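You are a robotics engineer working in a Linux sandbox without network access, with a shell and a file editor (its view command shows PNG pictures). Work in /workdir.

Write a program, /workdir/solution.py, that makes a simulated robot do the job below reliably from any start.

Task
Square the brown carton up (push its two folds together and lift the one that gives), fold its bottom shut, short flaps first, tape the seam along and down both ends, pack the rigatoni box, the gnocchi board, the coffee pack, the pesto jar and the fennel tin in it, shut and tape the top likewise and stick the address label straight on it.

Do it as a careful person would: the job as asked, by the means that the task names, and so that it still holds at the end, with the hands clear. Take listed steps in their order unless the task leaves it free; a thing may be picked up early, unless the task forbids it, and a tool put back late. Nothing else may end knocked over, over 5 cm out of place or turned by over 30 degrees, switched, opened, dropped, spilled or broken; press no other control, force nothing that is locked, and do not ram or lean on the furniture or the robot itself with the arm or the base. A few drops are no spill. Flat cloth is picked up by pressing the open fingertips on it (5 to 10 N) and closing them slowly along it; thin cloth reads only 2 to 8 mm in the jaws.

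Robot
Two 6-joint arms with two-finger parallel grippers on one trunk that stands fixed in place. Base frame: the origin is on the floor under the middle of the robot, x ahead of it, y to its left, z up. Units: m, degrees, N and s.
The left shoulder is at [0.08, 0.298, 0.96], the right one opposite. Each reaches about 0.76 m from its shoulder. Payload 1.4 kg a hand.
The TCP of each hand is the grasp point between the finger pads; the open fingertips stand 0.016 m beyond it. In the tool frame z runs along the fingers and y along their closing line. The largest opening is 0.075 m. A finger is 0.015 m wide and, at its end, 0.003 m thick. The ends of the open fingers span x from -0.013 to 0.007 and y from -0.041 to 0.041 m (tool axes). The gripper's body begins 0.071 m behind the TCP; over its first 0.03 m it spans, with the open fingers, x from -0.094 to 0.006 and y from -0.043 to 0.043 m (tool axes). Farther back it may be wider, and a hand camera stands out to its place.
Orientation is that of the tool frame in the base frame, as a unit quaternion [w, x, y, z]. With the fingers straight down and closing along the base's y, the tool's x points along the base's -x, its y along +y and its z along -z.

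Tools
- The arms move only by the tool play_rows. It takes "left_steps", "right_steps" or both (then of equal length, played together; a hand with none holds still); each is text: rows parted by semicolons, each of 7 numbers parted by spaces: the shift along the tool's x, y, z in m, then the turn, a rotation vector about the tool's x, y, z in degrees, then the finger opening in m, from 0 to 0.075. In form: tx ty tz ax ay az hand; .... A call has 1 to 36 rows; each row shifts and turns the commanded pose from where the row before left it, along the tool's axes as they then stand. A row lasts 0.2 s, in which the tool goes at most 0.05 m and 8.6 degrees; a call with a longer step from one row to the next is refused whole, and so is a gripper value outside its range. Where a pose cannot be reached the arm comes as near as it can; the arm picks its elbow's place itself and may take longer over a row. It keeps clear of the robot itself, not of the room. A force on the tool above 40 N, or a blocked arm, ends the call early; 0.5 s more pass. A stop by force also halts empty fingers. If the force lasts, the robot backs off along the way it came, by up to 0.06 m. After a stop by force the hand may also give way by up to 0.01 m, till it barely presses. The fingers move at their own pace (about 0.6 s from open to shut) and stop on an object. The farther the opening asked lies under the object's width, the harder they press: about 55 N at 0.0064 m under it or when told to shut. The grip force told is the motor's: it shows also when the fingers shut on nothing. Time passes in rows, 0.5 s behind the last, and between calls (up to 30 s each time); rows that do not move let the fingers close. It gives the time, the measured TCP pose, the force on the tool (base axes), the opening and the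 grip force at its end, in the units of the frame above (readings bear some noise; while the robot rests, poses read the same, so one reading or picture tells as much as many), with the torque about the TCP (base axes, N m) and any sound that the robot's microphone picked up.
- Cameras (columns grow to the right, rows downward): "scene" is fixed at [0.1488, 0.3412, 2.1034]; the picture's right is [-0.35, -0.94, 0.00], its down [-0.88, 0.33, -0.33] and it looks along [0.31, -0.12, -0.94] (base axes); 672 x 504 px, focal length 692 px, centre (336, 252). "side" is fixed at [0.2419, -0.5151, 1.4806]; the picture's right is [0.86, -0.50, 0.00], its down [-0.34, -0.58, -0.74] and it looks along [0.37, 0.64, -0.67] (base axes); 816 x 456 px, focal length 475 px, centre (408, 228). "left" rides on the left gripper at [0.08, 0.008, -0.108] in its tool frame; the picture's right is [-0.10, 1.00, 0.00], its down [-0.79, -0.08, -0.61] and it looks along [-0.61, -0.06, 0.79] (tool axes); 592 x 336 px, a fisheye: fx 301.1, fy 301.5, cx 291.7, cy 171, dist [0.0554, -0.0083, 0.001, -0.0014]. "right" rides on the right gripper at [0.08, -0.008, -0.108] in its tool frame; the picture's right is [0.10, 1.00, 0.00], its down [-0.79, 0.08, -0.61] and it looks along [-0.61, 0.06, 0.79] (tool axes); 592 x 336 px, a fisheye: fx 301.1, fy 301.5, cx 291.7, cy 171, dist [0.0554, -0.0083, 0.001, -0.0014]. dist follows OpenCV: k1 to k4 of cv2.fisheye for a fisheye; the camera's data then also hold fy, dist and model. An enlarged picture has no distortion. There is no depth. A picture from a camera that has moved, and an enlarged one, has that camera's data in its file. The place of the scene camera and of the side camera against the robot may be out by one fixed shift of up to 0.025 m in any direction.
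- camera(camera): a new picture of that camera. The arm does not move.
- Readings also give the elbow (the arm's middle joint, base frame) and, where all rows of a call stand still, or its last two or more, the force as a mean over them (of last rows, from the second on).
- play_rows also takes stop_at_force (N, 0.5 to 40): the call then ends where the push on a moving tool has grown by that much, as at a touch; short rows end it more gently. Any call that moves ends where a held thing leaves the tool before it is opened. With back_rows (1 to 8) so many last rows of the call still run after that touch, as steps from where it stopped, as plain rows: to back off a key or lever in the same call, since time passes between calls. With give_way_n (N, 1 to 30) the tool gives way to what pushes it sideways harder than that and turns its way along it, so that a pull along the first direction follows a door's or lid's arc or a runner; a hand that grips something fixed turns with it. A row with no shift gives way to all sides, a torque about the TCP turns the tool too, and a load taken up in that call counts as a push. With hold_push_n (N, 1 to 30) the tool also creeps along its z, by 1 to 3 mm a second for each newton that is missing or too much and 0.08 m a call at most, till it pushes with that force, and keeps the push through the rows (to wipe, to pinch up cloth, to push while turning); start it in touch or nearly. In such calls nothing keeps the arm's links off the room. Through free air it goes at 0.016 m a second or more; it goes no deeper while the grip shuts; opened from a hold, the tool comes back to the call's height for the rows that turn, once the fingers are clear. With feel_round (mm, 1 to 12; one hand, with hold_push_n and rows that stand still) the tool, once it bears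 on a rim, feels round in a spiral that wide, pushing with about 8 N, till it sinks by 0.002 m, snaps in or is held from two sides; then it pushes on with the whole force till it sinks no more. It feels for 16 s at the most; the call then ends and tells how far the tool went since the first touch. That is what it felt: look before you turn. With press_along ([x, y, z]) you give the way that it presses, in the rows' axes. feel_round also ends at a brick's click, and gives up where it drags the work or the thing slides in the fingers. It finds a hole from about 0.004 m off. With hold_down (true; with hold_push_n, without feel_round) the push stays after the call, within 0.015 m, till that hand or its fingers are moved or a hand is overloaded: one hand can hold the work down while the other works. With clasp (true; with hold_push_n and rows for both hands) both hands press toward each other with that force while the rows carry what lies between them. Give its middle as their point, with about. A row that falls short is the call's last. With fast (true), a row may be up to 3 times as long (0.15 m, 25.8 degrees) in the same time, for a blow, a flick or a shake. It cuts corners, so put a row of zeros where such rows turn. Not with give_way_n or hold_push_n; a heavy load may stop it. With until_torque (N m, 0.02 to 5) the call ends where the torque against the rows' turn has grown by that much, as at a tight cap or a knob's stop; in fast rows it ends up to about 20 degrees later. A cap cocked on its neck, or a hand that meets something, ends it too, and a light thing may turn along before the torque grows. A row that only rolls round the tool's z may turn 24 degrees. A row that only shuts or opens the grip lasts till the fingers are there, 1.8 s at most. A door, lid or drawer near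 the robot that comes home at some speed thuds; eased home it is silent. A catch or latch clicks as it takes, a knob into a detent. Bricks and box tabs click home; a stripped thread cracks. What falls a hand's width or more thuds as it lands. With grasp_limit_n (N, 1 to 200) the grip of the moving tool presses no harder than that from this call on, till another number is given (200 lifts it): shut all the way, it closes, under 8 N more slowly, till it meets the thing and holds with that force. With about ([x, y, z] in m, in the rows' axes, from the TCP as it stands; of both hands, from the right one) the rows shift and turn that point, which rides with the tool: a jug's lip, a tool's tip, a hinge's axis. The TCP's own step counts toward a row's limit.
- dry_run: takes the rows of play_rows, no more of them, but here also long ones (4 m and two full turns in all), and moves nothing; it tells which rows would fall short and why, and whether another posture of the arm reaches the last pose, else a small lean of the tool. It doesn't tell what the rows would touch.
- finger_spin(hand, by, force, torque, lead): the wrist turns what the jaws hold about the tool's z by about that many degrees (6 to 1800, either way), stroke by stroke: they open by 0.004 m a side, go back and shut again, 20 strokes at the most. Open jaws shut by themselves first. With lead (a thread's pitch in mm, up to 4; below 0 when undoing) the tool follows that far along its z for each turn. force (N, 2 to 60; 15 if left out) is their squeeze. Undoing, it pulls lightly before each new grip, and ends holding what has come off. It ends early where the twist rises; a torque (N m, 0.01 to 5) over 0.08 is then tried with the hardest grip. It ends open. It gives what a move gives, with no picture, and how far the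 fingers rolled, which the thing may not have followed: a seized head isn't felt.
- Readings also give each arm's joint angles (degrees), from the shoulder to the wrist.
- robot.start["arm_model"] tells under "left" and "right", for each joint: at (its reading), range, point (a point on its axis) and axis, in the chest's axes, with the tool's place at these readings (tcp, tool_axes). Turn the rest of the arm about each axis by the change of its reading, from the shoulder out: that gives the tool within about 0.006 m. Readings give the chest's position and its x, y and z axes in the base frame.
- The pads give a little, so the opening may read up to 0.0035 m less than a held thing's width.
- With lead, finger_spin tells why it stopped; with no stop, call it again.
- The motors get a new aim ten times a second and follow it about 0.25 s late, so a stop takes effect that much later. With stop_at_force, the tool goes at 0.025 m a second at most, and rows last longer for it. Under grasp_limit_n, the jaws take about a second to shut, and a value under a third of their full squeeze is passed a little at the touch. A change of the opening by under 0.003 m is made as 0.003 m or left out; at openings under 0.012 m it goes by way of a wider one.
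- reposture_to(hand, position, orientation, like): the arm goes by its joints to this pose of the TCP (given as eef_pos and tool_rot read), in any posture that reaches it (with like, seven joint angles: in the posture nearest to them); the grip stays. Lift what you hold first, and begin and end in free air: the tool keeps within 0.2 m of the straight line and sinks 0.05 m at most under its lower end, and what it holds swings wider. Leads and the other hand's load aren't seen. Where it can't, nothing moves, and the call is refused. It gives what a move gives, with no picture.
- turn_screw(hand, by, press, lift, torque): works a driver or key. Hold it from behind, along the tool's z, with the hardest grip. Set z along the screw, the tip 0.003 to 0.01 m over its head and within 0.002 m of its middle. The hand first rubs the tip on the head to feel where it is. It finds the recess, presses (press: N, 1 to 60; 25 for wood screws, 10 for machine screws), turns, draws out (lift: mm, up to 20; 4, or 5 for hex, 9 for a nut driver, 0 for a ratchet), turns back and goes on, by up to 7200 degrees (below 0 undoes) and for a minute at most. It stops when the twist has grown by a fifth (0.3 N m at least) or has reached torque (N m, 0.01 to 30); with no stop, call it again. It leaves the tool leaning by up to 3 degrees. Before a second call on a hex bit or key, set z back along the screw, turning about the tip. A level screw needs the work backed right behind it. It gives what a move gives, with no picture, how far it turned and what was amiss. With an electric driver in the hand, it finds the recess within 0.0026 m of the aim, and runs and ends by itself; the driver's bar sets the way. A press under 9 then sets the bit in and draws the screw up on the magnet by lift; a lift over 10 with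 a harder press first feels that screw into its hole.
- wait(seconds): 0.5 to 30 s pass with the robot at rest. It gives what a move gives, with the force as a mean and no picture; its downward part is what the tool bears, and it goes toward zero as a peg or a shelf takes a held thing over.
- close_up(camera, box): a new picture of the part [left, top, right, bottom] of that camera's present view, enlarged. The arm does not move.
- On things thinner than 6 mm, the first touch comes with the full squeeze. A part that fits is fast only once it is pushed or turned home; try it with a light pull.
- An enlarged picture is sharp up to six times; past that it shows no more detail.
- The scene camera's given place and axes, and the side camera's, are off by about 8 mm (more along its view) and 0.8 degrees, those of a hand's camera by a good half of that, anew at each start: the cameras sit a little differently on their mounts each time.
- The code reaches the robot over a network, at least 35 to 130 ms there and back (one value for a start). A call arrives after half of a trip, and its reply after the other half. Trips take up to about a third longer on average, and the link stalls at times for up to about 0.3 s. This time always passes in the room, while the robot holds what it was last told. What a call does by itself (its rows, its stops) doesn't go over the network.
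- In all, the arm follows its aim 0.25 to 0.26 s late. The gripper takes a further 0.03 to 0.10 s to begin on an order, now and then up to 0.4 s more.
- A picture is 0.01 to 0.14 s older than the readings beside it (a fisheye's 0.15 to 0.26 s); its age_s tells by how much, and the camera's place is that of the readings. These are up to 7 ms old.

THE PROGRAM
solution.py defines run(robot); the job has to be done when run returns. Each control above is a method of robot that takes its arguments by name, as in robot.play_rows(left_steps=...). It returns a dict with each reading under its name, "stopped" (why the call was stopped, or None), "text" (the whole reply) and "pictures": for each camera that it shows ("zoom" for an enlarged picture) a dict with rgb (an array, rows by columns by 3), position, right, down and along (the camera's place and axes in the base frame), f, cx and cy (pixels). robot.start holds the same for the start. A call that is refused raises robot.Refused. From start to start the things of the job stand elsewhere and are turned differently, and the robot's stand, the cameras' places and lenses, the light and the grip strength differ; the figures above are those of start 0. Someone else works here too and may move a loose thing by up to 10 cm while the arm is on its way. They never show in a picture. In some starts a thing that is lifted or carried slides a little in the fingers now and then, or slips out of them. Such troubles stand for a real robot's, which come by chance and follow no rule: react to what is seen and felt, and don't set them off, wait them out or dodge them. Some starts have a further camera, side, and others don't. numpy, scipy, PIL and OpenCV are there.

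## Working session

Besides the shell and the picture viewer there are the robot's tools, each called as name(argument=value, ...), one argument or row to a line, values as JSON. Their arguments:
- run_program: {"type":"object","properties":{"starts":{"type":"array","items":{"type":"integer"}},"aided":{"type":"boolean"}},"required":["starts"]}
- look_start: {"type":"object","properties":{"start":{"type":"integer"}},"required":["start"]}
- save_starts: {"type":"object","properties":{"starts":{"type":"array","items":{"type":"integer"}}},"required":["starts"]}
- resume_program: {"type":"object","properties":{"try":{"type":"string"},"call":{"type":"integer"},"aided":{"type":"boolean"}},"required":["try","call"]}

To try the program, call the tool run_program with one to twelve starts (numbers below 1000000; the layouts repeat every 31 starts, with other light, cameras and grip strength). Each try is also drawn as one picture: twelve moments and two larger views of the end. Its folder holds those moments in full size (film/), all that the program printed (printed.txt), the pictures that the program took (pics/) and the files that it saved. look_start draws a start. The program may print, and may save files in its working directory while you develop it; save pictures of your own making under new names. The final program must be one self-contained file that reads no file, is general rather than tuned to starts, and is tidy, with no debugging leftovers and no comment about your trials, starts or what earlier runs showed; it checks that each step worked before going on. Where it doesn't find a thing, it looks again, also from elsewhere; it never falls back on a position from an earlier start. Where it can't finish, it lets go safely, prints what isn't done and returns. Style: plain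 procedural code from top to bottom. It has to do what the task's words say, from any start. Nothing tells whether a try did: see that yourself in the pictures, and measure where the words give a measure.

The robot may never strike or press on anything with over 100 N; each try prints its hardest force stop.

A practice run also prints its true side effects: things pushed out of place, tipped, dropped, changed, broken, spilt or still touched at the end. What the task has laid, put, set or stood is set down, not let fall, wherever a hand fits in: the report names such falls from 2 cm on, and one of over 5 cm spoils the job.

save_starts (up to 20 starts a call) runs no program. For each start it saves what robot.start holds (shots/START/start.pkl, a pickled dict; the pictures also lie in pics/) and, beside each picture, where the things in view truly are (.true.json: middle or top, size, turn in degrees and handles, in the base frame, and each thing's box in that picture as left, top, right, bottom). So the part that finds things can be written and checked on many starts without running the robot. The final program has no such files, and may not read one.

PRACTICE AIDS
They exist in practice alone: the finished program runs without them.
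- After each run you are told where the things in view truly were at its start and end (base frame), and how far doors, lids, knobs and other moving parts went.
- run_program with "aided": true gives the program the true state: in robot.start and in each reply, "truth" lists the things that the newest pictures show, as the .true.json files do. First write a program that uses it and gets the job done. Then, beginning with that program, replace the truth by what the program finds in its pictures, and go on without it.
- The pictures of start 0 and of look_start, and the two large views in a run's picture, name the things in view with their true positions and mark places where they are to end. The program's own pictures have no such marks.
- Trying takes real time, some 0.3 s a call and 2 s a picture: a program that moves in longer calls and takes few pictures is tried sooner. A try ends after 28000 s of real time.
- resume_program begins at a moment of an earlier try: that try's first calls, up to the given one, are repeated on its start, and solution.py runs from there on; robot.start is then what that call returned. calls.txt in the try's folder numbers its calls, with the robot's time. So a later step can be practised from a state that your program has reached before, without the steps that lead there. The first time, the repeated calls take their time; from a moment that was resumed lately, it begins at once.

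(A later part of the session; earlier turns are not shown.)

run_program(
  starts=[72,65,75,76,77,79,84,90,81,86,89,92],
  aided=true,
)

```text
start 72: the program ran to its end; ended at 1176 s after 617 calls; force stops 0; side effects: none; picture: runs/064_start72/film.png
truly, at the start (base frame, m): brown carton middle [0.492, 0.057, 0.742], turned -90.0 degrees; rigatoni box middle [0.4, 0.311, 0.761], turned -62.0 degrees; brown carton inside top [0.442, 0.057, 0.828], turned -90.0 degrees; gnocchi board middle [0.674, 0.436, 0.748], turned -103.0 degrees; coffee pack middle [0.517, 0.252, 0.76], turned -53.0 degrees; pesto jar middle [0.355, 0.433, 0.766], turned 137.0 degrees; fennel tin middle [0.578, 0.434, 0.76], turned -8.0 degrees; address label middle [0.811, -0.192, 0.815], turned -117.0 degrees; brown carton front bottom flap middle [0.393, 0.057, 0.742], turned to 0.0 degrees (shut 90.0, open 0.0); brown carton back bottom flap middle [0.393, -0.113, 0.752], turned to 0.0 degrees (shut 90.0, open 0.0); brown carton left bottom flap middle [0.397, 0.092, 0.749], turned to 0.0 degrees (shut 90.0, open 0.0); brown carton right bottom flap middle [0.397, -0.148, 0.745], turned to -0.0 degrees (shut 90.0, open 0.0); brown carton back wall middle [0.492, -0.113, 0.752], turned to 178.0 degrees (shut 90.0, open 0.0); brown carton left wall middle [0.492, 0.092, 0.749], turned to 2.0 degrees (shut 90.0, open 0.0); brown carton right wall middle [0.492, -0.149, 0.745], turned to 2.0 degrees (shut 90.0, open 0.0); brown carton front top flap middle [0.591, 0.057, 0.742], turned to 0.0 degrees (shut 90.0, open 0.0)
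truly, at the end (base frame, m): brown carton middle [0.543, 0.047, 0.797], turned -105.0 degrees; rigatoni box middle [0.494, 0.031, 0.768], turned 73.0 degrees; brown carton inside top [0.459, 0.069, 0.748], turned -105.0 degrees; gnocchi board middle [0.429, 0.05, 0.795], turned 76.0 degrees; coffee pack middle [0.429, 0.048, 0.766], turned -104.0 degrees; fennel tin middle [0.451, 0.136, 0.767], turned 4.0 degrees; address label middle [0.506, 0.065, 0.855], turned -17.0 degrees; brown carton back wall middle [0.375, 0.091, 0.797], turned to 90.4 degrees (shut 90.0, open 0.0); brown carton back top flap middle [0.416, 0.079, 0.853], turned to 90.2 degrees (shut 90.0, open 0.0); brown carton left top flap middle [0.479, 0.145, 0.849], turned to 89.9 degrees (shut 90.0, open 0.0); brown carton left wall middle [0.49, 0.186, 0.797], turned to 89.6 degrees (shut 90.0, open 0.0); brown carton right wall middle [0.427, -0.049, 0.797], turned to 89.6 degrees (shut 90.0, open 0.0); brown carton back bottom flap middle [0.416, 0.079, 0.742], turned to 90.0 degrees (shut 90.0, open 0.0); brown carton right top flap middle [0.438, -0.007, 0.849], turned to 89.9 degrees (shut 90.0, open 0.0); brown carton left bottom flap middle [0.479, 0.145, 0.745], turned to 89.7 degrees (shut 90.0, open 0.0); brown carton front top flap middle [0.501, 0.058, 0.853], turned to 90.2 degrees (shut 90.0, open 0.0)
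truly, parts that move: brown carton front bottom flap turns from 90 (shut) to 0 (open) degrees: 0 at the start, 0 to 90.3 on the way, 90 at the end; brown carton back bottom flap turns from 90 (shut) to 0 (open) degrees: 0 at the start, 0 to 90.3 on the way, 90 at the end; brown carton left bottom flap turns from 90 (shut) to 0 (open) degrees: 0 at the start, 0 to 118.4 on the way, 89.7 at the end; brown carton right bottom flap turns from 90 (shut) to 0 (open) degrees: -0 at the start, -0 to 117.9 on the way, 89.7 at the end; brown carton back wall turns from 90 (shut) to 0 (open) degrees: 178 at the start, 45 to 178 on the way, 90.4 at the end; brown carton left wall turns from 90 (shut) to 0 (open) degrees: 2 at the start, 2 to 135 on the way, 89.6 at the end; brown carton right wall turns from 90 (shut) to 0 (open) degrees: 2 at the start, 2 to 135 on the way, 89.6 at the end; brown carton front top flap turns from 90 (shut) to 0 (open) degrees: 0 at the start, 0 to 90.3 on the way, 90.2 at the end

start 65: the program ran to its end; ended at 1104 s after 583 calls; force stops 0; side effects: none; picture: runs/064_start65/film.png
truly, at the start (base frame, m): rigatoni box middle [0.389, 0.36, 0.761], turned 102.0 degrees; brown carton inside top [0.446, -0.006, 0.828], turned -100.0 degrees; gnocchi board middle [0.657, 0.364, 0.748], turned 31.0 degrees; coffee pack middle [0.524, 0.454, 0.76], turned -57.0 degrees; pesto jar middle [0.6, 0.185, 0.766], turned -52.0 degrees; fennel tin middle [0.737, 0.151, 0.76], turned 175.0 degrees; address label middle [0.764, -0.175, 0.815], turned -126.0 degrees; brown carton back bottom flap middle [0.369, -0.165, 0.752], turned to 0.0 degrees (shut 90.0, open 0.0); brown carton front bottom flap middle [0.398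, 0.002, 0.742], turned to 0.0 degrees (shut 90.0, open 0.0); brown carton left bottom flap middle [0.408, 0.036, 0.749], turned to 0.0 degrees (shut 90.0, open 0.0); brown carton right bottom flap middle [0.367, -0.201, 0.745], turned to -0.0 degrees (shut 90.0, open 0.0); brown carton back wall middle [0.467, -0.182, 0.752], turned to 178.0 degrees (shut 90.0, open 0.0); brown carton left wall middle [0.501, 0.02, 0.749], turned to 2.0 degrees (shut 90.0, open 0.0); brown carton right wall middle [0.461, -0.217, 0.745], turned to 2.0 degrees (shut 90.0, open 0.0); brown carton back top flap middle [0.564, -0.199, 0.752], turned to 0.0 degrees (shut 90.0, open 0.0); brown carton left top flap middle [0.595, 0.004, 0.749], turned to 0.0 degrees (shut 90.0, open 0.0)
truly, at the end (base frame, m): brown carton middle [0.518, 0.086, 0.797], turned -105.0 degrees; rigatoni box middle [0.475, 0.07, 0.768], turned -107.0 degrees; brown carton inside top [0.434, 0.109, 0.748], turned -105.0 degrees; gnocchi board middle [0.407, 0.091, 0.795], turned -104.0 degrees; coffee pack middle [0.409, 0.092, 0.766], turned -104.0 degrees; pesto jar middle [0.5, 0.159, 0.774], turned -10.0 degrees; fennel tin middle [0.432, 0.178, 0.767], turned -141.0 degrees; address label middle [0.48, 0.105, 0.855], turned -16.0 degrees; brown carton back wall middle [0.35, 0.131, 0.797], turned to 90.4 degrees (shut 90.0, open 0.0); brown carton back top flap middle [0.392, 0.12, 0.853], turned to 90.2 degrees (shut 90.0, open 0.0); brown carton left top flap middle [0.455, 0.184, 0.849], turned to 89.9 degrees (shut 90.0, open 0.0); brown carton left wall middle [0.466, 0.226, 0.797], turned to 89.6 degrees (shut 90.0, open 0.0); brown carton back bottom flap middle [0.392, 0.12, 0.742], turned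 to 90.0 degrees (shut 90.0, open 0.0); brown carton right top flap middle [0.413, 0.033, 0.849], turned to 89.9 degrees (shut 90.0, open 0.0); brown carton front top flap middle [0.476, 0.098, 0.853], turned to 90.2 degrees (shut 90.0, open 0.0); brown carton left bottom flap middle [0.455, 0.184, 0.745], turned to 89.7 degrees (shut 90.0, open 0.0)
truly, parts that move: brown carton back bottom flap turns from 90 (shut) to 0 (open) degrees: 0 at the start, 0 to 90.3 on the way, 90 at the end; brown carton front bottom flap turns from 90 (shut) to 0 (open) degrees: 0 at the start, 0 to 90.3 on the way, 90 at the end; brown carton left bottom flap turns from 90 (shut) to 0 (open) degrees: 0 at the start, 0 to 120.9 on the way, 89.7 at the end; brown carton right bottom flap turns from 90 (shut) to 0 (open) degrees: -0 at the start, -0 to 120.4 on the way, 89.7 at the end; brown carton back wall turns from 90 (shut) to 0 (open) degrees: 178 at the start, 45 to 178 on the way, 90.4 at the end; brown carton left wall turns from 90 (shut) to 0 (open) degrees: 2 at the start, 2 to 135 on the way, 89.6 at the end; brown carton right wall turns from 90 (shut) to 0 (open) degrees: 2 at the start, 2 to 135 on the way, 89.6 at the end; brown carton back top flap turns from 90 (shut) to 0 (open) degrees: 0 at the start, -14.1 to 90.3 on the way, 90.2 at the end

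start 75: the program ran to its end; ended at 818 s after 433 calls; force stops 0; side effects: none; picture: runs/064_start75/film.png
truly, at the start (base frame, m): brown carton middle [0.474, -0.026, 0.742], turned -79.0 degrees; rigatoni box middle [0.342, 0.191, 0.761], turned -87.0 degrees; brown carton inside top [0.425, -0.035, 0.828], turned -79.0 degrees; gnocchi board middle [0.484, 0.462, 0.748], turned -173.0 degrees; coffee pack middle [0.616, 0.366, 0.76], turned 24.0 degrees; pesto jar middle [0.569, 0.206, 0.766], turned -112.0 degrees; fennel tin middle [0.399, 0.363, 0.76], turned 102.0 degrees; address label middle [0.763, -0.204, 0.815], turned -67.0 degrees; brown carton front bottom flap middle [0.377, -0.044, 0.742], turned to 0.0 degrees (shut 90.0, open 0.0); brown carton left bottom flap middle [0.374, -0.008, 0.749], turned to 0.0 degrees (shut 90.0, open 0.0); brown carton back bottom flap middle [0.408, -0.211, 0.752], turned to 0.0 degrees (shut 90.0, open 0.0); brown carton left wall middle [0.468, 0.009, 0.749], turned to 2.0 degrees (shut 90.0, open 0.0); brown carton right bottom flap middle [0.418, -0.244, 0.745], turned to -0.0 degrees (shut 90.0, open 0.0); brown carton back wall middle [0.505, -0.193, 0.752], turned to 178.0 degrees (shut 90.0, open 0.0); brown carton right wall middle [0.512, -0.227, 0.745], turned to 2.0 degrees (shut 90.0, open 0.0); brown carton left top flap middle [0.561, 0.026, 0.749], turned to 0.0 degrees (shut 90.0, open 0.0)
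truly, at the end (base frame, m): brown carton middle [0.512, -0.173, 0.797], turned -91.0 degrees; rigatoni box middle [0.342, 0.191, 0.761], turned -87.0 degrees; brown carton inside top [0.425, -0.172, 0.748], turned -91.0 degrees; gnocchi board middle [0.406, -0.195, 0.755], turned 89.0 degrees; coffee pack middle [0.477, -0.199, 0.767], turned -101.0 degrees; pesto jar middle [0.406, -0.106, 0.774], turned -63.0 degrees; fennel tin middle [0.473, -0.107, 0.767], turned 130.0 degrees; address label middle [0.763, -0.204, 0.815], turned -67.0 degrees; brown carton back top flap middle [0.339, -0.171, 0.896], turned to 1.0 degrees (shut 90.0, open 0.0); brown carton right top flap middle [0.423, -0.294, 0.892], turned to 0.0 degrees (shut 90.0, open 0.0); brown carton back wall middle [0.338, -0.171, 0.797], turned to 90.1 degrees (shut 90.0, open 0.0); brown carton right wall middle [0.423, -0.294, 0.797], turned to 89.9 degrees (shut 90.0, open 0.0); brown carton back bottom flap middle [0.381, -0.171, 0.742], turned to 90.1 degrees (shut 90.0, open 0.0); brown carton right bottom flap middle [0.424, -0.251, 0.746], turned to 89.9 degrees (shut 90.0, open 0.0); brown carton left top flap middle [0.427, -0.051, 0.892], turned to 1.2 degrees (shut 90.0, open 0.0); brown carton front top flap middle [0.512, -0.173, 0.896], turned to 0.3 degrees (shut 90.0, open 0.0)
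truly, parts that move: brown carton front bottom flap turns from 90 (shut) to 0 (open) degrees: 0 at the start, 0 to 90.3 on the way, 90.1 at the end; brown carton left bottom flap turns from 90 (shut) to 0 (open) degrees: 0 at the start, 0 to 117 on the way, 89.9 at the end; brown carton back bottom flap turns from 90 (shut) to 0 (open) degrees: 0 at the start, 0 to 90.3 on the way, 90.1 at the end; brown carton left wall turns from 90 (shut) to 0 (open) degrees: 2 at the start, 2 to 135 on the way, 89.9 at the end; brown carton right bottom flap turns from 90 (shut) to 0 (open) degrees: -0 at the start, -0 to 119 on the way, 89.9 at the end; brown carton back wall turns from 90 (shut) to 0 (open) degrees: 178 at the start, 45 to 178 on the way, 90.1 at the end; brown carton right wall turns from 90 (shut) to 0 (open) degrees: 2 at the start, 2 to 135 on the way, 89.9 at the end; brown carton left top flap turns from 90 (shut) to 0 (open) degrees: 0 at the start, 0 to 2.9 on the way, 1.2 at the end
Not done (not packed: rigatoni box): packing, folding the top, taping the top, sticking the label on.

start 76: the program ran to its end; ended at 1356 s after 685 calls; force stops 0; side effects: none; picture: runs/064_start76/film.png
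truly, at the start (base frame, m): brown carton middle [0.474, 0.041, 0.742], turned -84.0 degrees; rigatoni box middle [0.462, 0.321, 0.761], turned -91.0 degrees; brown carton inside top [0.425, 0.036, 0.828], turned -84.0 degrees; gnocchi board middle [0.69, 0.194, 0.748], turned -21.0 degrees; coffee pack middle [0.657, 0.316, 0.76], turned -80.0 degrees; pesto jar middle [0.467, 0.461, 0.766], turned -75.0 degrees; fennel tin middle [0.559, 0.473, 0.76], turned 50.0 degrees; address label middle [0.818, -0.253, 0.815], turned -104.0 degrees; brown carton front bottom flap middle [0.376, 0.032, 0.742], turned to 0.0 degrees (shut 90.0, open 0.0); brown carton left bottom flap middle [0.376, 0.067, 0.749], turned to 0.0 degrees (shut 90.0, open 0.0); brown carton back bottom flap middle [0.392, -0.138, 0.752], turned to 0.0 degrees (shut 90.0, open 0.0); brown carton right bottom flap middle [0.4, -0.172, 0.745], turned to -0.0 degrees (shut 90.0, open 0.0); brown carton left wall middle [0.471, 0.076, 0.749], turned to 2.0 degrees (shut 90.0, open 0.0); brown carton back wall middle [0.491, -0.128, 0.752], turned to 178.0 degrees (shut 90.0, open 0.0); brown carton right wall middle [0.494, -0.163, 0.745], turned to 2.0 degrees (shut 90.0, open 0.0); brown carton left top flap middle [0.565, 0.085, 0.749], turned to 0.0 degrees (shut 90.0, open 0.0)
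truly, at the end (base frame, m): brown carton middle [0.552, -0.058, 0.797], turned -104.0 degrees; rigatoni box middle [0.506, -0.074, 0.768], turned 75.0 degrees; brown carton inside top [0.467, -0.037, 0.748], turned -104.0 degrees; gnocchi board middle [0.44, -0.056, 0.795], turned -103.0 degrees; coffee pack middle [0.441, -0.058, 0.766], turned -104.0 degrees; pesto jar middle [0.53, 0.02, 0.774], turned -48.0 degrees; fennel tin middle [0.462, 0.034, 0.767], turned -15.0 degrees; address label middle [0.507, -0.047, 0.855], turned -13.0 degrees; brown carton right top flap middle [0.448, -0.114, 0.849], turned to 90.0 degrees (shut 90.0, open 0.0); brown carton right wall middle [0.438, -0.155, 0.797], turned to 89.8 degrees (shut 90.0, open 0.0); brown carton back top flap middle [0.425, -0.027, 0.853], turned to 90.2 degrees (shut 90.0, open 0.0); brown carton back wall middle [0.383, -0.016, 0.797], turned to 90.2 degrees (shut 90.0, open 0.0); brown carton right bottom flap middle [0.448, -0.114, 0.745], turned to 89.7 degrees (shut 90.0, open 0.0); brown carton left top flap middle [0.486, 0.039, 0.849], turned to 90.0 degrees (shut 90.0, open 0.0); brown carton left wall middle [0.496, 0.081, 0.797], turned to 89.8 degrees (shut 90.0, open 0.0); brown carton front top flap middle [0.51, -0.048, 0.853], turned to 90.2 degrees (shut 90.0, open 0.0)
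truly, parts that move: brown carton front bottom flap turns from 90 (shut) to 0 (open) degrees: 0 at the start, 0 to 90.3 on the way, 90 at the end; brown carton left bottom flap turns from 90 (shut) to 0 (open) degrees: 0 at the start, 0 to 123.6 on the way, 89.7 at the end; brown carton back bottom flap turns from 90 (shut) to 0 (open) degrees: 0 at the start, 0 to 90.3 on the way, 90 at the end; brown carton right bottom flap turns from 90 (shut) to 0 (open) degrees: -0 at the start, -0 to 118.2 on the way, 89.7 at the end; brown carton left wall turns from 90 (shut) to 0 (open) degrees: 2 at the start, 2 to 135 on the way, 89.8 at the end; brown carton back wall turns from 90 (shut) to 0 (open) degrees: 178 at the start, 45 to 178 on the way, 90.2 at the end; brown carton right wall turns from 90 (shut) to 0 (open) degrees: 2 at the start, 2 to 135 on the way, 89.8 at the end; brown carton left top flap turns from 90 (shut) to 0 (open) degrees: 0 at the start, 0 to 119.3 on the way, 90 at the end
Stopped: stopped in row 6 (right hand): the held thing left the tool; the commanded pose is now the measured one
Stopped: the pesto jar is not where it was seen
Stopped: stopped in row 8 (right hand): the held thing left the tool; the commanded pose is now the measured one

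start 77: the program ran to its end; ended at 1094 s after 567 calls; force stops 0; side effects: none; picture: runs/064_start77/film.png
truly, at the start (base frame, m): rigatoni box middle [0.386, 0.316, 0.761], turned -46.0 degrees; brown carton inside top [0.419, -0.068, 0.828], turned -99.0 degrees; gnocchi board middle [0.59, 0.198, 0.748], turned 91.0 degrees; coffee pack middle [0.497, 0.15, 0.76], turned -122.0 degrees; pesto jar middle [0.332, 0.204, 0.766], turned -19.0 degrees; fennel tin middle [0.493, 0.292, 0.76], turned 89.0 degrees; address label middle [0.707, -0.294, 0.815], turned -96.0 degrees; brown carton back bottom flap middle [0.345, -0.229, 0.752], turned to 0.0 degrees (shut 90.0, open 0.0); brown carton front bottom flap middle [0.37, -0.061, 0.742], turned to 0.0 degrees (shut 90.0, open 0.0); brown carton left bottom flap middle [0.379, -0.027, 0.749], turned to 0.0 degrees (shut 90.0, open 0.0); brown carton right bottom flap middle [0.343, -0.264, 0.745], turned to -0.0 degrees (shut 90.0, open 0.0); brown carton back wall middle [0.442, -0.243, 0.752], turned to 178.0 degrees (shut 90.0, open 0.0); brown carton left wall middle [0.473, -0.041, 0.749], turned to 2.0 degrees (shut 90.0, open 0.0); brown carton right wall middle [0.437, -0.278, 0.745], turned to 2.0 degrees (shut 90.0, open 0.0); brown carton back top flap middle [0.54, -0.258, 0.752], turned to 0.0 degrees (shut 90.0, open 0.0); brown carton front top flap middle [0.565, -0.09, 0.742], turned to 0.0 degrees (shut 90.0, open 0.0)
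truly, at the end (base frame, m): brown carton middle [0.546, -0.023, 0.797], turned -103.0 degrees; rigatoni box middle [0.5, -0.039, 0.768], turned -104.0 degrees; brown carton inside top [0.462, -0.003, 0.748], turned -103.0 degrees; gnocchi board middle [0.435, -0.013, 0.794], turned -101.0 degrees; coffee pack middle [0.434, -0.022, 0.766], turned 81.0 degrees; pesto jar middle [0.523, 0.053, 0.774], turned 1.0 degrees; address label middle [0.504, -0.007, 0.855], turned -13.0 degrees; brown carton right wall middle [0.434, -0.122, 0.797], turned to 89.6 degrees (shut 90.0, open 0.0); brown carton right top flap middle [0.443, -0.08, 0.849], turned to 89.9 degrees (shut 90.0, open 0.0); brown carton back wall middle [0.377, 0.016, 0.797], turned to 90.4 degrees (shut 90.0, open 0.0); brown carton back top flap middle [0.419, 0.006, 0.853], turned to 90.2 degrees (shut 90.0, open 0.0); brown carton left top flap middle [0.48, 0.073, 0.849], turned to 89.9 degrees (shut 90.0, open 0.0); brown carton left wall middle [0.489, 0.115, 0.797], turned to 89.6 degrees (shut 90.0, open 0.0); brown carton right bottom flap middle [0.443, -0.08, 0.745], turned to 89.7 degrees (shut 90.0, open 0.0); red tape gun middle [0.433, -0.512, 0.769], turned 12.0 degrees
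truly, parts that move: brown carton back bottom flap turns from 90 (shut) to 0 (open) degrees: 0 at the start, 0 to 90.3 on the way, 90 at the end; brown carton front bottom flap turns from 90 (shut) to 0 (open) degrees: 0 at the start, 0 to 90.3 on the way, 90 at the end; brown carton left bottom flap turns from 90 (shut) to 0 (open) degrees: 0 at the start, 0 to 115.8 on the way, 89.7 at the end; brown carton right bottom flap turns from 90 (shut) to 0 (open) degrees: -0 at the start, -0 to 117.2 on the way, 89.7 at the end; brown carton back wall turns from 90 (shut) to 0 (open) degrees: 178 at the start, 45 to 178 on the way, 90.4 at the end; brown carton left wall turns from 90 (shut) to 0 (open) degrees: 2 at the start, 2 to 135 on the way, 89.6 at the end; brown carton right wall turns from 90 (shut) to 0 (open) degrees: 2 at the start, 2 to 135 on the way, 89.6 at the end; brown carton back top flap turns from 90 (shut) to 0 (open) degrees: 0 at the start, -13.3 to 90.3 on the way, 90.2 at the end

start 79: the program ran to its end; ended at 1090 s after 590 calls; force stops 0; side effects: none; picture: runs/064_start79/film.png
truly, at the start (base frame, m): rigatoni box middle [0.351, 0.26, 0.761], turned -20.0 degrees; brown carton inside top [0.41, -0.095, 0.828], turned -90.0 degrees; gnocchi board middle [0.546, 0.354, 0.748], turned -142.0 degrees; coffee pack middle [0.661, -0.048, 0.76], turned 80.0 degrees; pesto jar middle [0.436, 0.153, 0.766], turned 81.0 degrees; fennel tin middle [0.653, 0.181, 0.76], turned 77.0 degrees; address label middle [0.685, -0.35, 0.815], turned -90.0 degrees; brown carton left bottom flap middle [0.365, -0.06, 0.749], turned to 0.0 degrees (shut 90.0, open 0.0); brown carton front bottom flap middle [0.361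, -0.095, 0.742], turned to 0.0 degrees (shut 90.0, open 0.0); brown carton left wall middle [0.46, -0.06, 0.749], turned to 2.0 degrees (shut 90.0, open 0.0); brown carton back bottom flap middle [0.361, -0.265, 0.752], turned to 0.0 degrees (shut 90.0, open 0.0); brown carton right bottom flap middle [0.365, -0.3, 0.745], turned to -0.0 degrees (shut 90.0, open 0.0); brown carton back wall middle [0.46, -0.265, 0.752], turned to 178.0 degrees (shut 90.0, open 0.0); brown carton right wall middle [0.46, -0.3, 0.745], turned to 2.0 degrees (shut 90.0, open 0.0); brown carton left top flap middle [0.555, -0.06, 0.749], turned to 0.0 degrees (shut 90.0, open 0.0); brown carton front top flap middle [0.559, -0.095, 0.742], turned to 0.0 degrees (shut 90.0, open 0.0)
truly, at the end (base frame, m): brown carton middle [0.553, -0.065, 0.797], turned -105.0 degrees; rigatoni box middle [0.511, -0.081, 0.768], turned -111.0 degrees; brown carton inside top [0.469, -0.042, 0.748], turned -105.0 degrees; gnocchi board middle [0.441, -0.06, 0.755], turned 75.0 degrees; coffee pack middle [0.442, -0.059, 0.783], turned 75.0 degrees; pesto jar middle [0.537, 0.007, 0.774], turned 106.0 degrees; fennel tin middle [0.467, 0.024, 0.767], turned 133.0 degrees; address label middle [0.507, -0.051, 0.855], turned -15.0 degrees; brown carton right top flap middle [0.448, -0.118, 0.849], turned to 89.9 degrees (shut 90.0, open 0.0); brown carton right wall middle [0.437, -0.16, 0.797], turned to 89.6 degrees (shut 90.0, open 0.0); brown carton back top flap middle [0.427, -0.032, 0.853], turned to 90.2 degrees (shut 90.0, open 0.0); brown carton back wall middle [0.385, -0.02, 0.797], turned to 90.4 degrees (shut 90.0, open 0.0); brown carton right bottom flap middle [0.448, -0.118, 0.745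], turned to 89.7 degrees (shut 90.0, open 0.0); brown carton left top flap middle [0.49, 0.033, 0.849], turned to 89.9 degrees (shut 90.0, open 0.0); brown carton left wall middle [0.501, 0.075, 0.797], turned to 89.6 degrees (shut 90.0, open 0.0); brown carton front top flap middle [0.511, -0.054, 0.853], turned to 90.2 degrees (shut 90.0, open 0.0)
truly, parts that move: brown carton left bottom flap turns from 90 (shut) to 0 (open) degrees: 0 at the start, 0 to 116.7 on the way, 89.7 at the end; brown carton front bottom flap turns from 90 (shut) to 0 (open) degrees: 0 at the start, 0 to 90.3 on the way, 90 at the end; brown carton left wall turns from 90 (shut) to 0 (open) degrees: 2 at the start, 2 to 135 on the way, 89.6 at the end; brown carton back bottom flap turns from 90 (shut) to 0 (open) degrees: 0 at the start, 0 to 90.3 on the way, 90 at the end; brown carton right bottom flap turns from 90 (shut) to 0 (open) degrees: -0 at the start, -0 to 118.5 on the way, 89.7 at the end; brown carton back wall turns from 90 (shut) to 0 (open) degrees: 178 at the start, 45 to 178 on the way, 90.4 at the end; brown carton right wall turns from 90 (shut) to 0 (open) degrees: 2 at the start, 2 to 135 on the way, 89.6 at the end; brown carton left top flap turns from 90 (shut) to 0 (open) degrees: 0 at the start, 0 to 115.9 on the way, 89.9 at the end

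start 84: the program ran to its end; ended at 1162 s after 624 calls; force stops 0; side effects: none; picture: runs/064_start84/film.png
truly, at the start (base frame, m): brown carton middle [0.409, 0.064, 0.742], turned -70.0 degrees; rigatoni box middle [0.621, 0.21, 0.761], turned 69.0 degrees; brown carton inside top [0.362, 0.047, 0.828], turned -70.0 degrees; gnocchi board middle [0.446, 0.341, 0.748], turned -155.0 degrees; coffee pack middle [0.593, 0.39, 0.76], turned 7.0 degrees; pesto jar middle [0.301, 0.316, 0.766], turned 14.0 degrees; fennel tin middle [0.53, 0.247, 0.76], turned -178.0 degrees; address label middle [0.726, -0.185, 0.815], turned -124.0 degrees; brown carton front bottom flap middle [0.316, 0.03, 0.742], turned to 0.0 degrees (shut 90.0, open 0.0); brown carton left bottom flap middle [0.307, 0.064, 0.749], turned to 0.0 degrees (shut 90.0, open 0.0); brown carton back bottom flap middle [0.375, -0.129, 0.752], turned to 0.0 degrees (shut 90.0, open 0.0); brown carton right bottom flap middle [0.391, -0.161, 0.745], turned to -0.0 degrees (shut 90.0, open 0.0); brown carton left wall middle [0.396, 0.097, 0.749], turned to 2.0 degrees (shut 90.0, open 0.0); brown carton back wall middle [0.468, -0.095, 0.752], turned to 178.0 degrees (shut 90.0, open 0.0); brown carton right wall middle [0.48, -0.128, 0.745], turned to 2.0 degrees (shut 90.0, open 0.0); brown carton left top flap middle [0.485, 0.13, 0.749], turned to 0.0 degrees (shut 90.0, open 0.0)
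truly, at the end (base frame, m): brown carton middle [0.584, 0.069, 0.797], turned -105.0 degrees; rigatoni box middle [0.474, 0.074, 0.784], turned -104.0 degrees; brown carton inside top [0.501, 0.091, 0.748], turned -105.0 degrees; gnocchi board middle [0.473, 0.07, 0.755], turned 76.0 degrees; coffee pack middle [0.541, 0.055, 0.766], turned -108.0 degrees; pesto jar middle [0.565, 0.146, 0.774], turned 82.0 degrees; fennel tin middle [0.495, 0.161, 0.767], turned 165.0 degrees; address label middle [0.543, 0.085, 0.855], turned -15.0 degrees; brown carton back wall middle [0.416, 0.113, 0.797], turned to 90.2 degrees (shut 90.0, open 0.0); brown carton back top flap middle [0.458, 0.102, 0.853], turned to 90.1 degrees (shut 90.0, open 0.0); red tape gun middle [0.437, -0.409, 0.769], turned 12.0 degrees; brown carton left top flap middle [0.521, 0.167, 0.849], turned to 89.9 degrees (shut 90.0, open 0.0); brown carton left wall middle [0.531, 0.208, 0.797], turned to 89.8 degrees (shut 90.0, open 0.0); brown carton back bottom flap middle [0.458, 0.102, 0.742], turned to 90.0 degrees (shut 90.0, open 0.0); brown carton right wall middle [0.469, -0.027, 0.797], turned to 89.8 degrees (shut 90.0, open 0.0); brown carton right top flap middle [0.48, 0.015, 0.849], turned to 89.9 degrees (shut 90.0, open 0.0)
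truly, parts that move: brown carton front bottom flap turns from 90 (shut) to 0 (open) degrees: 0 at the start, 0 to 90.3 on the way, 90 at the end; brown carton left bottom flap turns from 90 (shut) to 0 (open) degrees: 0 at the start, 0 to 118.4 on the way, 89.7 at the end; brown carton back bottom flap turns from 90 (shut) to 0 (open) degrees: 0 at the start, 0 to 90.3 on the way, 90 at the end; brown carton right bottom flap turns from 90 (shut) to 0 (open) degrees: -0 at the start, -0 to 118.2 on the way, 89.7 at the end; brown carton left wall turns from 90 (shut) to 0 (open) degrees: 2 at the start, 2 to 135 on the way, 89.8 at the end; brown carton back wall turns from 90 (shut) to 0 (open) degrees: 178 at the start, 45 to 178 on the way, 90.2 at the end; brown carton right wall turns from 90 (shut) to 0 (open) degrees: 2 at the start, 2 to 135 on the way, 89.8 at the end; brown carton left top flap turns from 90 (shut) to 0 (open) degrees: 0 at the start, 0 to 120.1 on the way, 89.9 at the end
Stopped: the fennel tin is not where it was seen

start 90: the program ran to its end; ended at 1136 s after 588 calls; force stops 0; side effects: none; picture: runs/064_start90/film.png
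truly, at the start (base frame, m): brown carton middle [0.377, 0.035, 0.742], turned -62.0 degrees; rigatoni box middle [0.656, 0.341, 0.761], turned 91.0 degrees; brown carton inside top [0.333, 0.012, 0.828], turned -62.0 degrees; gnocchi board middle [0.353, 0.26, 0.748], turned -65.0 degrees; coffee pack middle [0.578, 0.114, 0.76], turned -71.0 degrees; pesto jar middle [0.508, 0.337, 0.766], turned -14.0 degrees; fennel tin middle [0.504, 0.448, 0.76], turned -93.0 degrees; address label middle [0.725, -0.209, 0.815], turned -85.0 degrees; brown carton left bottom flap middle [0.276, 0.022, 0.749], turned to 0.0 degrees (shut 90.0, open 0.0); brown carton front bottom flap middle [0.289, -0.011, 0.742], turned to 0.0 degrees (shut 90.0, open 0.0); brown carton left wall middle [0.361, 0.066, 0.749], turned to 2.0 degrees (shut 90.0, open 0.0); brown carton back bottom flap middle [0.368, -0.162, 0.752], turned to 0.0 degrees (shut 90.0, open 0.0); brown carton left top flap middle [0.445, 0.11, 0.749], turned to 0.0 degrees (shut 90.0, open 0.0); brown carton right bottom flap middle [0.387, -0.191, 0.745], turned to -0.0 degrees (shut 90.0, open 0.0); brown carton back wall middle [0.455, -0.116, 0.752], turned to 178.0 degrees (shut 90.0, open 0.0); brown carton front top flap middle [0.464, 0.08, 0.742], turned to 0.0 degrees (shut 90.0, open 0.0)
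truly, at the end (base frame, m): brown carton middle [0.491, -0.041, 0.797], turned -105.0 degrees; rigatoni box middle [0.378, -0.038, 0.784], turned -103.0 degrees; brown carton inside top [0.407, -0.019, 0.748], turned -105.0 degrees; gnocchi board middle [0.377, -0.041, 0.755], turned -104.0 degrees; coffee pack middle [0.446, -0.057, 0.766], turned -106.0 degrees; pesto jar middle [0.399, 0.05, 0.774], turned 9.0 degrees; fennel tin middle [0.464, 0.037, 0.767], turned -123.0 degrees; address label middle [0.444, -0.027, 0.855], turned -13.0 degrees; brown carton right top flap middle [0.386, -0.095, 0.849], turned to 89.9 degrees (shut 90.0, open 0.0); brown carton right wall middle [0.375, -0.137, 0.797], turned to 89.8 degrees (shut 90.0, open 0.0); brown carton back top flap middle [0.364, -0.008, 0.853], turned to 90.2 degrees (shut 90.0, open 0.0); brown carton left top flap middle [0.427, 0.057, 0.849], turned to 89.9 degrees (shut 90.0, open 0.0); brown carton back wall middle [0.323, 0.003, 0.797], turned to 90.2 degrees (shut 90.0, open 0.0); brown carton left wall middle [0.438, 0.099, 0.797], turned to 89.8 degrees (shut 90.0, open 0.0); brown carton right bottom flap middle [0.386, -0.095, 0.745], turned to 89.7 degrees (shut 90.0, open 0.0); red tape gun middle [0.445, -0.42, 0.769], turned 9.0 degrees
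truly, parts that move: brown carton left bottom flap turns from 90 (shut) to 0 (open) degrees: 0 at the start, 0 to 119.3 on the way, 89.7 at the end; brown carton front bottom flap turns from 90 (shut) to 0 (open) degrees: 0 at the start, 0 to 90.3 on the way, 90 at the end; brown carton left wall turns from 90 (shut) to 0 (open) degrees: 2 at the start, 2 to 135 on the way, 89.8 at the end; brown carton back bottom flap turns from 90 (shut) to 0 (open) degrees: 0 at the start, 0 to 90.3 on the way, 90 at the end; brown carton left top flap turns from 90 (shut) to 0 (open) degrees: 0 at the start, 0 to 116.9 on the way, 89.9 at the end; brown carton right bottom flap turns from 90 (shut) to 0 (open) degrees: -0 at the start, -0 to 116.2 on the way, 89.7 at the end; brown carton back wall turns from 90 (shut) to 0 (open) degrees: 178 at the start, 45 to 178 on the way, 90.2 at the end; brown carton front top flap turns from 90 (shut) to 0 (open) degrees: 0 at the start, -8.9 to 90.3 on the way, 90.2 at the end

start 81: the program ran to its end; ended at 1173 s after 605 calls; force stops 0; side effects: none; picture: runs/064_start81/film.png
truly, at the start (base frame, m): brown carton middle [0.387, -0.101, 0.742], turned -88.0 degrees; rigatoni box middle [0.342, 0.201, 0.761], turned -10.0 degrees; brown carton inside top [0.337, -0.103, 0.828], turned -88.0 degrees; gnocchi board middle [0.31, 0.349, 0.748], turned -131.0 degrees; coffee pack middle [0.464, 0.226, 0.76], turned -64.0 degrees; pesto jar middle [0.282, 0.121, 0.766], turned -96.0 degrees; fennel tin middle [0.44, 0.347, 0.76], turned -88.0 degrees; address label middle [0.587, -0.339, 0.815], turned -85.0 degrees; brown carton front bottom flap middle [0.288, -0.104, 0.742], turned to 0.0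 degrees (shut 90.0, open 0.0); brown carton left bottom flap middle [0.291, -0.069, 0.749], turned to 0.0 degrees (shut 90.0, open 0.0); brown carton left wall middle [0.386, -0.066, 0.749], turned to 2.0 degrees (shut 90.0, open 0.0); brown carton back bottom flap middle [0.294, -0.274, 0.752], turned to 0.0 degrees (shut 90.0, open 0.0); brown carton back wall middle [0.393, -0.27, 0.752], turned to 178.0 degrees (shut 90.0, open 0.0); brown carton left top flap middle [0.48, -0.062, 0.749], turned to 0.0 degrees (shut 90.0, open 0.0); brown carton front top flap middle [0.486, -0.097, 0.742], turned to 0.0 degrees (shut 90.0, open 0.0); brown carton back top flap middle [0.492, -0.267, 0.752], turned to 0.0 degrees (shut 90.0, open 0.0)
truly, at the end (base frame, m): brown carton middle [0.548, -0.051, 0.797], turned -104.0 degrees; rigatoni box middle [0.511, -0.064, 0.768], turned -105.0 degrees; brown carton inside top [0.464, -0.03, 0.748], turned -104.0 degrees; gnocchi board middle [0.441, -0.047, 0.755], turned 77.0 degrees; coffee pack middle [0.44, -0.056, 0.784], turned -102.0 degrees; pesto jar middle [0.529, 0.024, 0.774], turned -91.0 degrees; fennel tin middle [0.459, 0.037, 0.767], turned -7.0 degrees; address label middle [0.505, -0.035, 0.856], turned -13.0 degrees; brown carton right top flap middle [0.444, -0.108, 0.849], turned to 89.9 degrees (shut 90.0, open 0.0); brown carton right wall middle [0.434, -0.15, 0.797], turned to 89.0 degrees (shut 90.0, open 0.0); brown carton back top flap middle [0.42, -0.023, 0.853], turned to 90.2 degrees (shut 90.0, open 0.0); red tape gun middle [0.352, -0.509, 0.769], turned 9.0 degrees; brown carton back wall middle [0.379, -0.012, 0.797], turned to 91.0 degrees (shut 90.0, open 0.0); brown carton left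 top flap middle [0.482, 0.045, 0.849], turned to 89.9 degrees (shut 90.0, open 0.0); brown carton left wall middle [0.492, 0.087, 0.797], turned to 89.0 degrees (shut 90.0, open 0.0); brown carton front top flap middle [0.506, -0.04, 0.853], turned to 90.2 degrees (shut 90.0, open 0.0)
truly, parts that move: brown carton front bottom flap turns from 90 (shut) to 0 (open) degrees: 0 at the start, -3.5 to 90.3 on the way, 90 at the end; brown carton left bottom flap turns from 90 (shut) to 0 (open) degrees: 0 at the start, 0 to 116.2 on the way, 89.7 at the end; brown carton left wall turns from 90 (shut) to 0 (open) degrees: 2 at the start, 2 to 135 on the way, 89 at the end; brown carton back bottom flap turns from 90 (shut) to 0 (open) degrees: 0 at the start, -4.3 to 90.3 on the way, 90 at the end; brown carton back wall turns from 90 (shut) to 0 (open) degrees: 178 at the start, 45 to 178 on the way, 91 at the end; brown carton left top flap turns from 90 (shut) to 0 (open) degrees: 0 at the start, 0 to 105.6 on the way, 89.9 at the end; brown carton front top flap turns from 90 (shut) to 0 (open) degrees: 0 at the start, -10.5 to 90.3 on the way, 90.2 at the end; brown carton back top flap turns from 90 (shut) to 0 (open) degrees: 0 at the start, -12.2 to 90.3 on the way, 90.2 at the end
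Stopped: the fennel tin is not where it was seen

start 86: the program ran to its end; ended at 936 s after 469 calls; force stops 0; side effects: none; picture: runs/064_start86/film.png
truly, at the start (base frame, m): brown carton middle [0.336, -0.022, 0.742], turned -95.0 degrees; rigatoni box middle [0.288, 0.162, 0.761], turned 180.0 degrees; brown carton inside top [0.286, -0.018, 0.828], turned -95.0 degrees; gnocchi board middle [0.227, 0.324, 0.748], turned 111.0 degrees; coffee pack middle [0.508, 0.192, 0.76], turned -92.0 degrees; pesto jar middle [0.487, 0.321, 0.766], turned 31.0 degrees; fennel tin middle [0.337, 0.309, 0.76], turned -9.0 degrees; address label middle [0.566, -0.269, 0.815], turned -75.0 degrees; brown carton left bottom flap middle [0.244, 0.021, 0.749], turned to 0.0 degrees (shut 90.0, open 0.0); brown carton front bottom flap middle [0.237, -0.013, 0.742], turned to 0.0 degrees (shut 90.0, open 0.0); brown carton left wall middle [0.339, 0.013, 0.749], turned to 2.0 degrees (shut 90.0, open 0.0); brown carton back bottom flap middle [0.222, -0.182, 0.752], turned to 0.0 degrees (shut 90.0, open 0.0); brown carton back wall middle [0.32, -0.191, 0.752], turned to 178.0 degrees (shut 90.0, open 0.0); brown carton left top flap middle [0.433, 0.004, 0.749], turned to 0.0 degrees (shut 90.0, open 0.0); brown carton front top flap middle [0.434, -0.031, 0.742], turned to 0.0 degrees (shut 90.0, open 0.0); brown carton back top flap middle [0.419, -0.2, 0.752], turned to 0.0 degrees (shut 90.0, open 0.0)
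truly, at the end (base frame, m): brown carton middle [0.471, -0.16, 0.797], turned -89.0 degrees; rigatoni box middle [0.43, -0.187, 0.768], turned 92.0 degrees; brown carton inside top [0.384, -0.161, 0.748], turned -89.0 degrees; gnocchi board middle [0.162, 0.316, 0.748], turned 123.0 degrees; coffee pack middle [0.36, -0.188, 0.767], turned -89.0 degrees; pesto jar middle [0.358, -0.096, 0.774], turned 70.0 degrees; fennel tin middle [0.424, -0.093, 0.767], turned 31.0 degrees; address label middle [0.566, -0.269, 0.815], turned -75.0 degrees; brown carton back top flap middle [0.298, -0.163, 0.896], turned to 1.0 degrees (shut 90.0, open 0.0); brown carton right top flap middle [0.385, -0.282, 0.892], turned to 1.4 degrees (shut 90.0, open 0.0); brown carton back wall middle [0.297, -0.163, 0.797], turned to 90.2 degrees (shut 90.0, open 0.0); brown carton right wall middle [0.385, -0.283, 0.797], turned to 89.8 degrees (shut 90.0, open 0.0); red tape gun middle [0.34, -0.409, 0.769], turned 19.0 degrees; brown carton back bottom flap middle [0.34, -0.162, 0.742], turned to 90.2 degrees (shut 90.0, open 0.0); brown carton left top flap middle [0.382, -0.041, 0.892], turned to 1.5 degrees (shut 90.0, open 0.0); brown carton right bottom flap middle [0.385, -0.24, 0.746], turned to 89.9 degrees (shut 90.0, open 0.0)
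truly, parts that move: brown carton left bottom flap turns from 90 (shut) to 0 (open) degrees: 0 at the start, 0 to 113.4 on the way, 89.9 at the end; brown carton front bottom flap turns from 90 (shut) to 0 (open) degrees: 0 at the start, 0 to 90.3 on the way, 90.1 at the end; brown carton left wall turns from 90 (shut) to 0 (open) degrees: 2 at the start, 2 to 135 on the way, 89.8 at the end; brown carton back bottom flap turns from 90 (shut) to 0 (open) degrees: 0 at the start, 0 to 90.3 on the way, 90.2 at the end; brown carton back wall turns from 90 (shut) to 0 (open) degrees: 178 at the start, 45 to 178 on the way, 90.2 at the end; brown carton left top flap turns from 90 (shut) to 0 (open) degrees: 0 at the start, 0 to 2.2 on the way, 1.5 at the end; brown carton front top flap turns from 90 (shut) to 0 (open) degrees: 0 at the start, 0 to 1.2 on the way, 0.4 at the end; brown carton back top flap turns from 90 (shut) to 0 (open) degrees: 0 at the start, -2 to 1.9 on the way, 1 at the end
Stopped: the gnocchi board is not in the jaws
Stopped: the gnocchi board is not in the jaws
Stopped: the gnocchi board is not where it was seen
Stopped: the fingers did not get round the gnocchi board
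Stopped: the fingers did not get round the gnocchi board
Stopped: the gnocchi board is not in the jaws
Stopped: the gnocchi board is not in the jaws
Stopped: the gnocchi board is not in the jaws
Not done (not packed: gnocchi board): packing, folding the top, taping the top, sticking the label on.

start 89: the program ran to its end; ended at 1883 s after 927 calls; force stops 0; side effects: none; picture: runs/064_start89/film.png
truly, at the start (base frame, m): rigatoni box middle [0.296, 0.36, 0.761], turned 91.0 degrees; brown carton inside top [0.397, 0.027, 0.828], turned -84.0 degrees; gnocchi board middle [0.637, 0.423, 0.748], turned 78.0 degrees; coffee pack middle [0.454, 0.433, 0.76], turned 168.0 degrees; pesto jar middle [0.468, 0.221, 0.766], turned 53.0 degrees; fennel tin middle [0.305, 0.22, 0.76], turned -64.0 degrees; address label middle [0.724, -0.201, 0.815], turned -115.0 degrees; brown carton front bottom flap middle [0.348, 0.022, 0.742], turned to 0.0 degrees (shut 90.0, open 0.0); brown carton left bottom flap middle [0.348, 0.057, 0.749], turned to 0.0 degrees (shut 90.0, open 0.0); brown carton back bottom flap middle [0.365, -0.147, 0.752], turned to 0.0 degrees (shut 90.0, open 0.0); brown carton right bottom flap middle [0.373, -0.181, 0.745], turned to -0.0 degrees (shut 90.0, open 0.0); brown carton left wall middle [0.442, 0.067, 0.749], turned to 2.0 degrees (shut 90.0, open 0.0); brown carton back wall middle [0.463, -0.137, 0.752], turned to 178.0 degrees (shut 90.0, open 0.0); brown carton right wall middle [0.467, -0.172, 0.745], turned to 2.0 degrees (shut 90.0, open 0.0); brown carton front top flap middle [0.544, 0.042, 0.742], turned to 0.0 degrees (shut 90.0, open 0.0); brown carton left top flap middle [0.537, 0.077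, 0.749], turned to 0.0 degrees (shut 90.0, open 0.0)
truly, at the end (base frame, m): brown carton middle [0.363, -0.183, 0.881], turned -40.0 degrees; rigatoni box middle [0.296, 0.36, 0.761], turned 91.0 degrees; brown carton inside top [0.42, -0.117, 0.931], turned -40.0 degrees; gnocchi board middle [0.637, 0.423, 0.748], turned 78.0 degrees; coffee pack middle [0.454, 0.433, 0.76], turned 168.0 degrees; pesto jar middle [0.468, 0.223, 0.766], turned 53.0 degrees; fennel tin middle [0.305, 0.22, 0.76], turned -64.0 degrees; address label middle [0.724, -0.201, 0.815], turned -115.0 degrees; brown carton front bottom flap middle [0.386, -0.157, 0.963], turned to 53.1 degrees (shut 90.0, open 0.0); brown carton left bottom flap middle [0.361, -0.069, 0.934], turned to 88.9 degrees (shut 90.0, open 0.0); brown carton front top flap middle [0.363, -0.183, 0.783], turned to -0.1 degrees (shut 90.0, open 0.0); brown carton left wall middle [0.329, -0.04, 0.881], turned to 87.9 degrees (shut 90.0, open 0.0); brown carton right bottom flap middle [0.483, -0.169, 0.934], turned to 88.8 degrees (shut 90.0, open 0.0); brown carton back bottom flap middle [0.459, -0.081, 0.964], turned to 51.7 degrees (shut 90.0, open 0.0); brown carton left top flap middle [0.33, -0.04, 0.787], turned to 1.0 degrees (shut 90.0, open 0.0); brown carton right wall middle [0.515, -0.198, 0.881], turned to 87.9 degrees (shut 90.0, open 0.0)
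truly, parts that move: brown carton front bottom flap turns from 90 (shut) to 0 (open) degrees: 0 at the start, 0 to 90.3 on the way, 53.1 at the end; brown carton left bottom flap turns from 90 (shut) to 0 (open) degrees: 0 at the start, 0 to 118.3 on the way, 88.9 at the end; brown carton back bottom flap turns from 90 (shut) to 0 (open) degrees: 0 at the start, 0 to 90.3 on the way, 51.7 at the end; brown carton right bottom flap turns from 90 (shut) to 0 (open) degrees: -0 at the start, -0 to 118.2 on the way, 88.8 at the end; brown carton left wall turns from 90 (shut) to 0 (open) degrees: 2 at the start, 2 to 135 on the way, 87.9 at the end; brown carton back wall turns from 90 (shut) to 0 (open) degrees: 178 at the start, 45 to 178 on the way, 92.1 at the end; brown carton right wall turns from 90 (shut) to 0 (open) degrees: 2 at the start, 2 to 135 on the way, 87.9 at the end; brown carton front top flap turns from 90 (shut) to 0 (open) degrees: 0 at the start, -2.8 to 1.5 on the way, -0.1 at the end
Stopped: the tape does not take on the wall
Stopped: the tape gun is not where it was seen
Stopped: out of reach
Stopped: out of reach
Not done: the tape gun does not lie as it lay.
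Stopped: out of reach
Stopped: the tape gun is not where it was seen
Stopped: the tape gun is not where it was seen
Stopped: out of reach
Not done: the tape gun does not lie as it lay.
Stopped: out of reach
Stopped: out of reach
Stopped: out of reach
Stopped: out of reach
Stopped: out of reach
Stopped: out of reach
Not done: the tape gun does not lie as it lay.
Stopped: out of reach
Stopped: out of reach
Stopped: out of reach
Stopped: out of reach
Not done: the tape gun does not lie as it lay.
Stopped: out of reach
Stopped: out of reach
Stopped: the tape gun is not where it was seen
Stopped: out of reach
Not done: the tape gun does not lie as it lay.
Stopped: out of reach
Stopped: out of reach
Stopped: out of reach
Stopped: out of reach
Not done: the tape gun does not lie as it lay.
Stopped: out of reach
Stopped: out of reach
Stopped: out of reach
Stopped: out of reach
Not done: the tape gun does not lie as it lay.
Not done (the tape does not hold the flaps): taping the bottom, turning it over, packing, folding the top, taping the top, sticking the label on.

start 92: the program ran to its end; ended at 1181 s after 624 calls; force stops 0; side effects: none; picture: runs/064_start92/film.png
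truly, at the start (base frame, m): rigatoni box middle [0.328, 0.179, 0.761], turned -66.0 degrees; brown carton inside top [0.471, 0.046, 0.828], turned -126.0 degrees; gnocchi board middle [0.453, 0.261, 0.748], turned -84.0 degrees; coffee pack middle [0.513, 0.439, 0.76], turned -73.0 degrees; pesto jar middle [0.626, 0.262, 0.766], turned 22.0 degrees; fennel tin middle [0.542, 0.287, 0.76], turned 83.0 degrees; address label middle [0.599, -0.22, 0.815], turned -90.0 degrees; red tape gun middle [0.439, -0.416, 0.769], turned 10.0 degrees; brown carton left bottom flap middle [0.455, 0.102, 0.749], turned to 0.0 degrees (shut 90.0, open 0.0); brown carton front bottom flap middle [0.431, 0.076, 0.742], turned to 0.0 degrees (shut 90.0, open 0.0); brown carton left wall middle [0.531, 0.045, 0.749], turned to 2.0 degrees (shut 90.0, open 0.0); brown carton right top flap middle [0.465, -0.204, 0.745], turned to -0.0 degrees (shut 90.0, open 0.0); brown carton back bottom flap middle [0.33, -0.061, 0.752], turned to 0.0 degrees (shut 90.0, open 0.0); brown carton right wall middle [0.389, -0.148, 0.745], turned to 2.0 degrees (shut 90.0, open 0.0); brown carton back top flap middle [0.489, -0.178, 0.752], turned to 0.0 degrees (shut 90.0, open 0.0); brown carton right bottom flap middle [0.312, -0.092, 0.745], turned to -0.0 degrees (shut 90.0, open 0.0)
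truly, at the end (base frame, m): brown carton middle [0.564, 0.001, 0.797], turned -106.0 degrees; rigatoni box middle [0.519, -0.014, 0.768], turned -107.0 degrees; brown carton inside top [0.481, 0.024, 0.748], turned -106.0 degrees; gnocchi board middle [0.449, 0.003, 0.755], turned -106.0 degrees; coffee pack middle [0.451, 0.006, 0.783], turned 74.0 degrees; pesto jar middle [0.476, 0.094, 0.774], turned 71.0 degrees; fennel tin middle [0.54, 0.079, 0.767], turned 132.0 degrees; address label middle [0.517, 0.021, 0.855], turned -16.0 degrees; brown carton back wall middle [0.397, 0.048, 0.797], turned to 90.1 degrees (shut 90.0, open 0.0); brown carton back top flap middle [0.439, 0.036, 0.853], turned to 90.2 degrees (shut 90.0, open 0.0); brown carton right wall middle [0.447, -0.093, 0.797], turned to 89.9 degrees (shut 90.0, open 0.0); red tape gun middle [0.445, -0.412, 0.769], turned 14.0 degrees; brown carton right top flap middle [0.459, -0.052, 0.849], turned to 89.9 degrees (shut 90.0, open 0.0); brown carton left top flap middle [0.502, 0.1, 0.849], turned to 89.9 degrees (shut 90.0, open 0.0); brown carton left wall middle [0.514, 0.141, 0.797], turned to 89.9 degrees (shut 90.0, open 0.0); brown carton back bottom flap middle [0.439, 0.036, 0.742], turned to 90.0 degrees (shut 90.0, open 0.0)
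truly, parts that move: brown carton left bottom flap turns from 90 (shut) to 0 (open) degrees: 0 at the start, 0 to 118.6 on the way, 89.7 at the end; brown carton front bottom flap turns from 90 (shut) to 0 (open) degrees: 0 at the start, 0 to 90.3 on the way, 90 at the end; brown carton left wall turns from 90 (shut) to 0 (open) degrees: 2 at the start, 2 to 135 on the way, 89.9 at the end; brown carton right top flap turns from 90 (shut) to 0 (open) degrees: -0 at the start, -0 to 117.8 on the way, 89.9 at the end; brown carton back bottom flap turns from 90 (shut) to 0 (open) degrees: 0 at the start, 0 to 90.3 on the way, 90 at the end; brown carton right wall turns from 90 (shut) to 0 (open) degrees: 2 at the start, 2 to 135 on the way, 89.9 at the end; brown carton back top flap turns from 90 (shut) to 0 (open) degrees: 0 at the start, -12.8 to 90.3 on the way, 90.2 at the end; brown carton right bottom flap turns from 90 (shut) to 0 (open) degrees: -0 at the start, -0 to 115.6 on the way, 89.7 at the end
```

```bash
cd /workdir && mkdir -p bak6 && cp kin.py mot.py see.py plan.py job.py pack.py dev.py bak6/ && python3 mont.py v/m.png 3 s=0.8 $(for s in 72 65 76 77 79 84 90 81 92; do echo runs/064_start$s/end_s.png; done); cat l2.sh; echo; ./l2.sh 064_75 '<' END 200 | head -70
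```

```text
#!/bin/bash
# l2.sh run_start from to [width]
sed -n "/$2/,/$3/p" /workdir/runs/${1/_/_start}/log.txt | grep -av '^[0-9]*:[a-z][a-z0-9]*$\|^PRINT.*stopped in\|^EASED' | sed 's/  */ /g; s/\. / /g; s/\.\]/]/g; s/\[ /[/g; s/ [0-9]*s>/>/; s/; the commanded.*//; s/(the readings.*//; s/stopped in //; s/ hand)/)/; s/the force on the tool passed its limit at/F/; s/Stopped: //; s/is not where it was seen/moved/; s/\(\.[0-9][0-9]\)[0-9]*/\1/g' | cut -c1-110 | paste -sd'|' | cut -c1-${4:-1500}

<s0 59>|room 52 42 [0 0.04 0 ] 0.05|L68 48,-7/11 s0.87 a2|low 0.00|L81 48,-6/12 s0.77 a23 rw=23|L93 49,-8/13 s0.72|<s1 93>|L105 42,-4/3 s0.75 a83 rw=84|<s2 105>|L145 42,-4/1 s0.70 [54 55]|<s3 145>|L15
```

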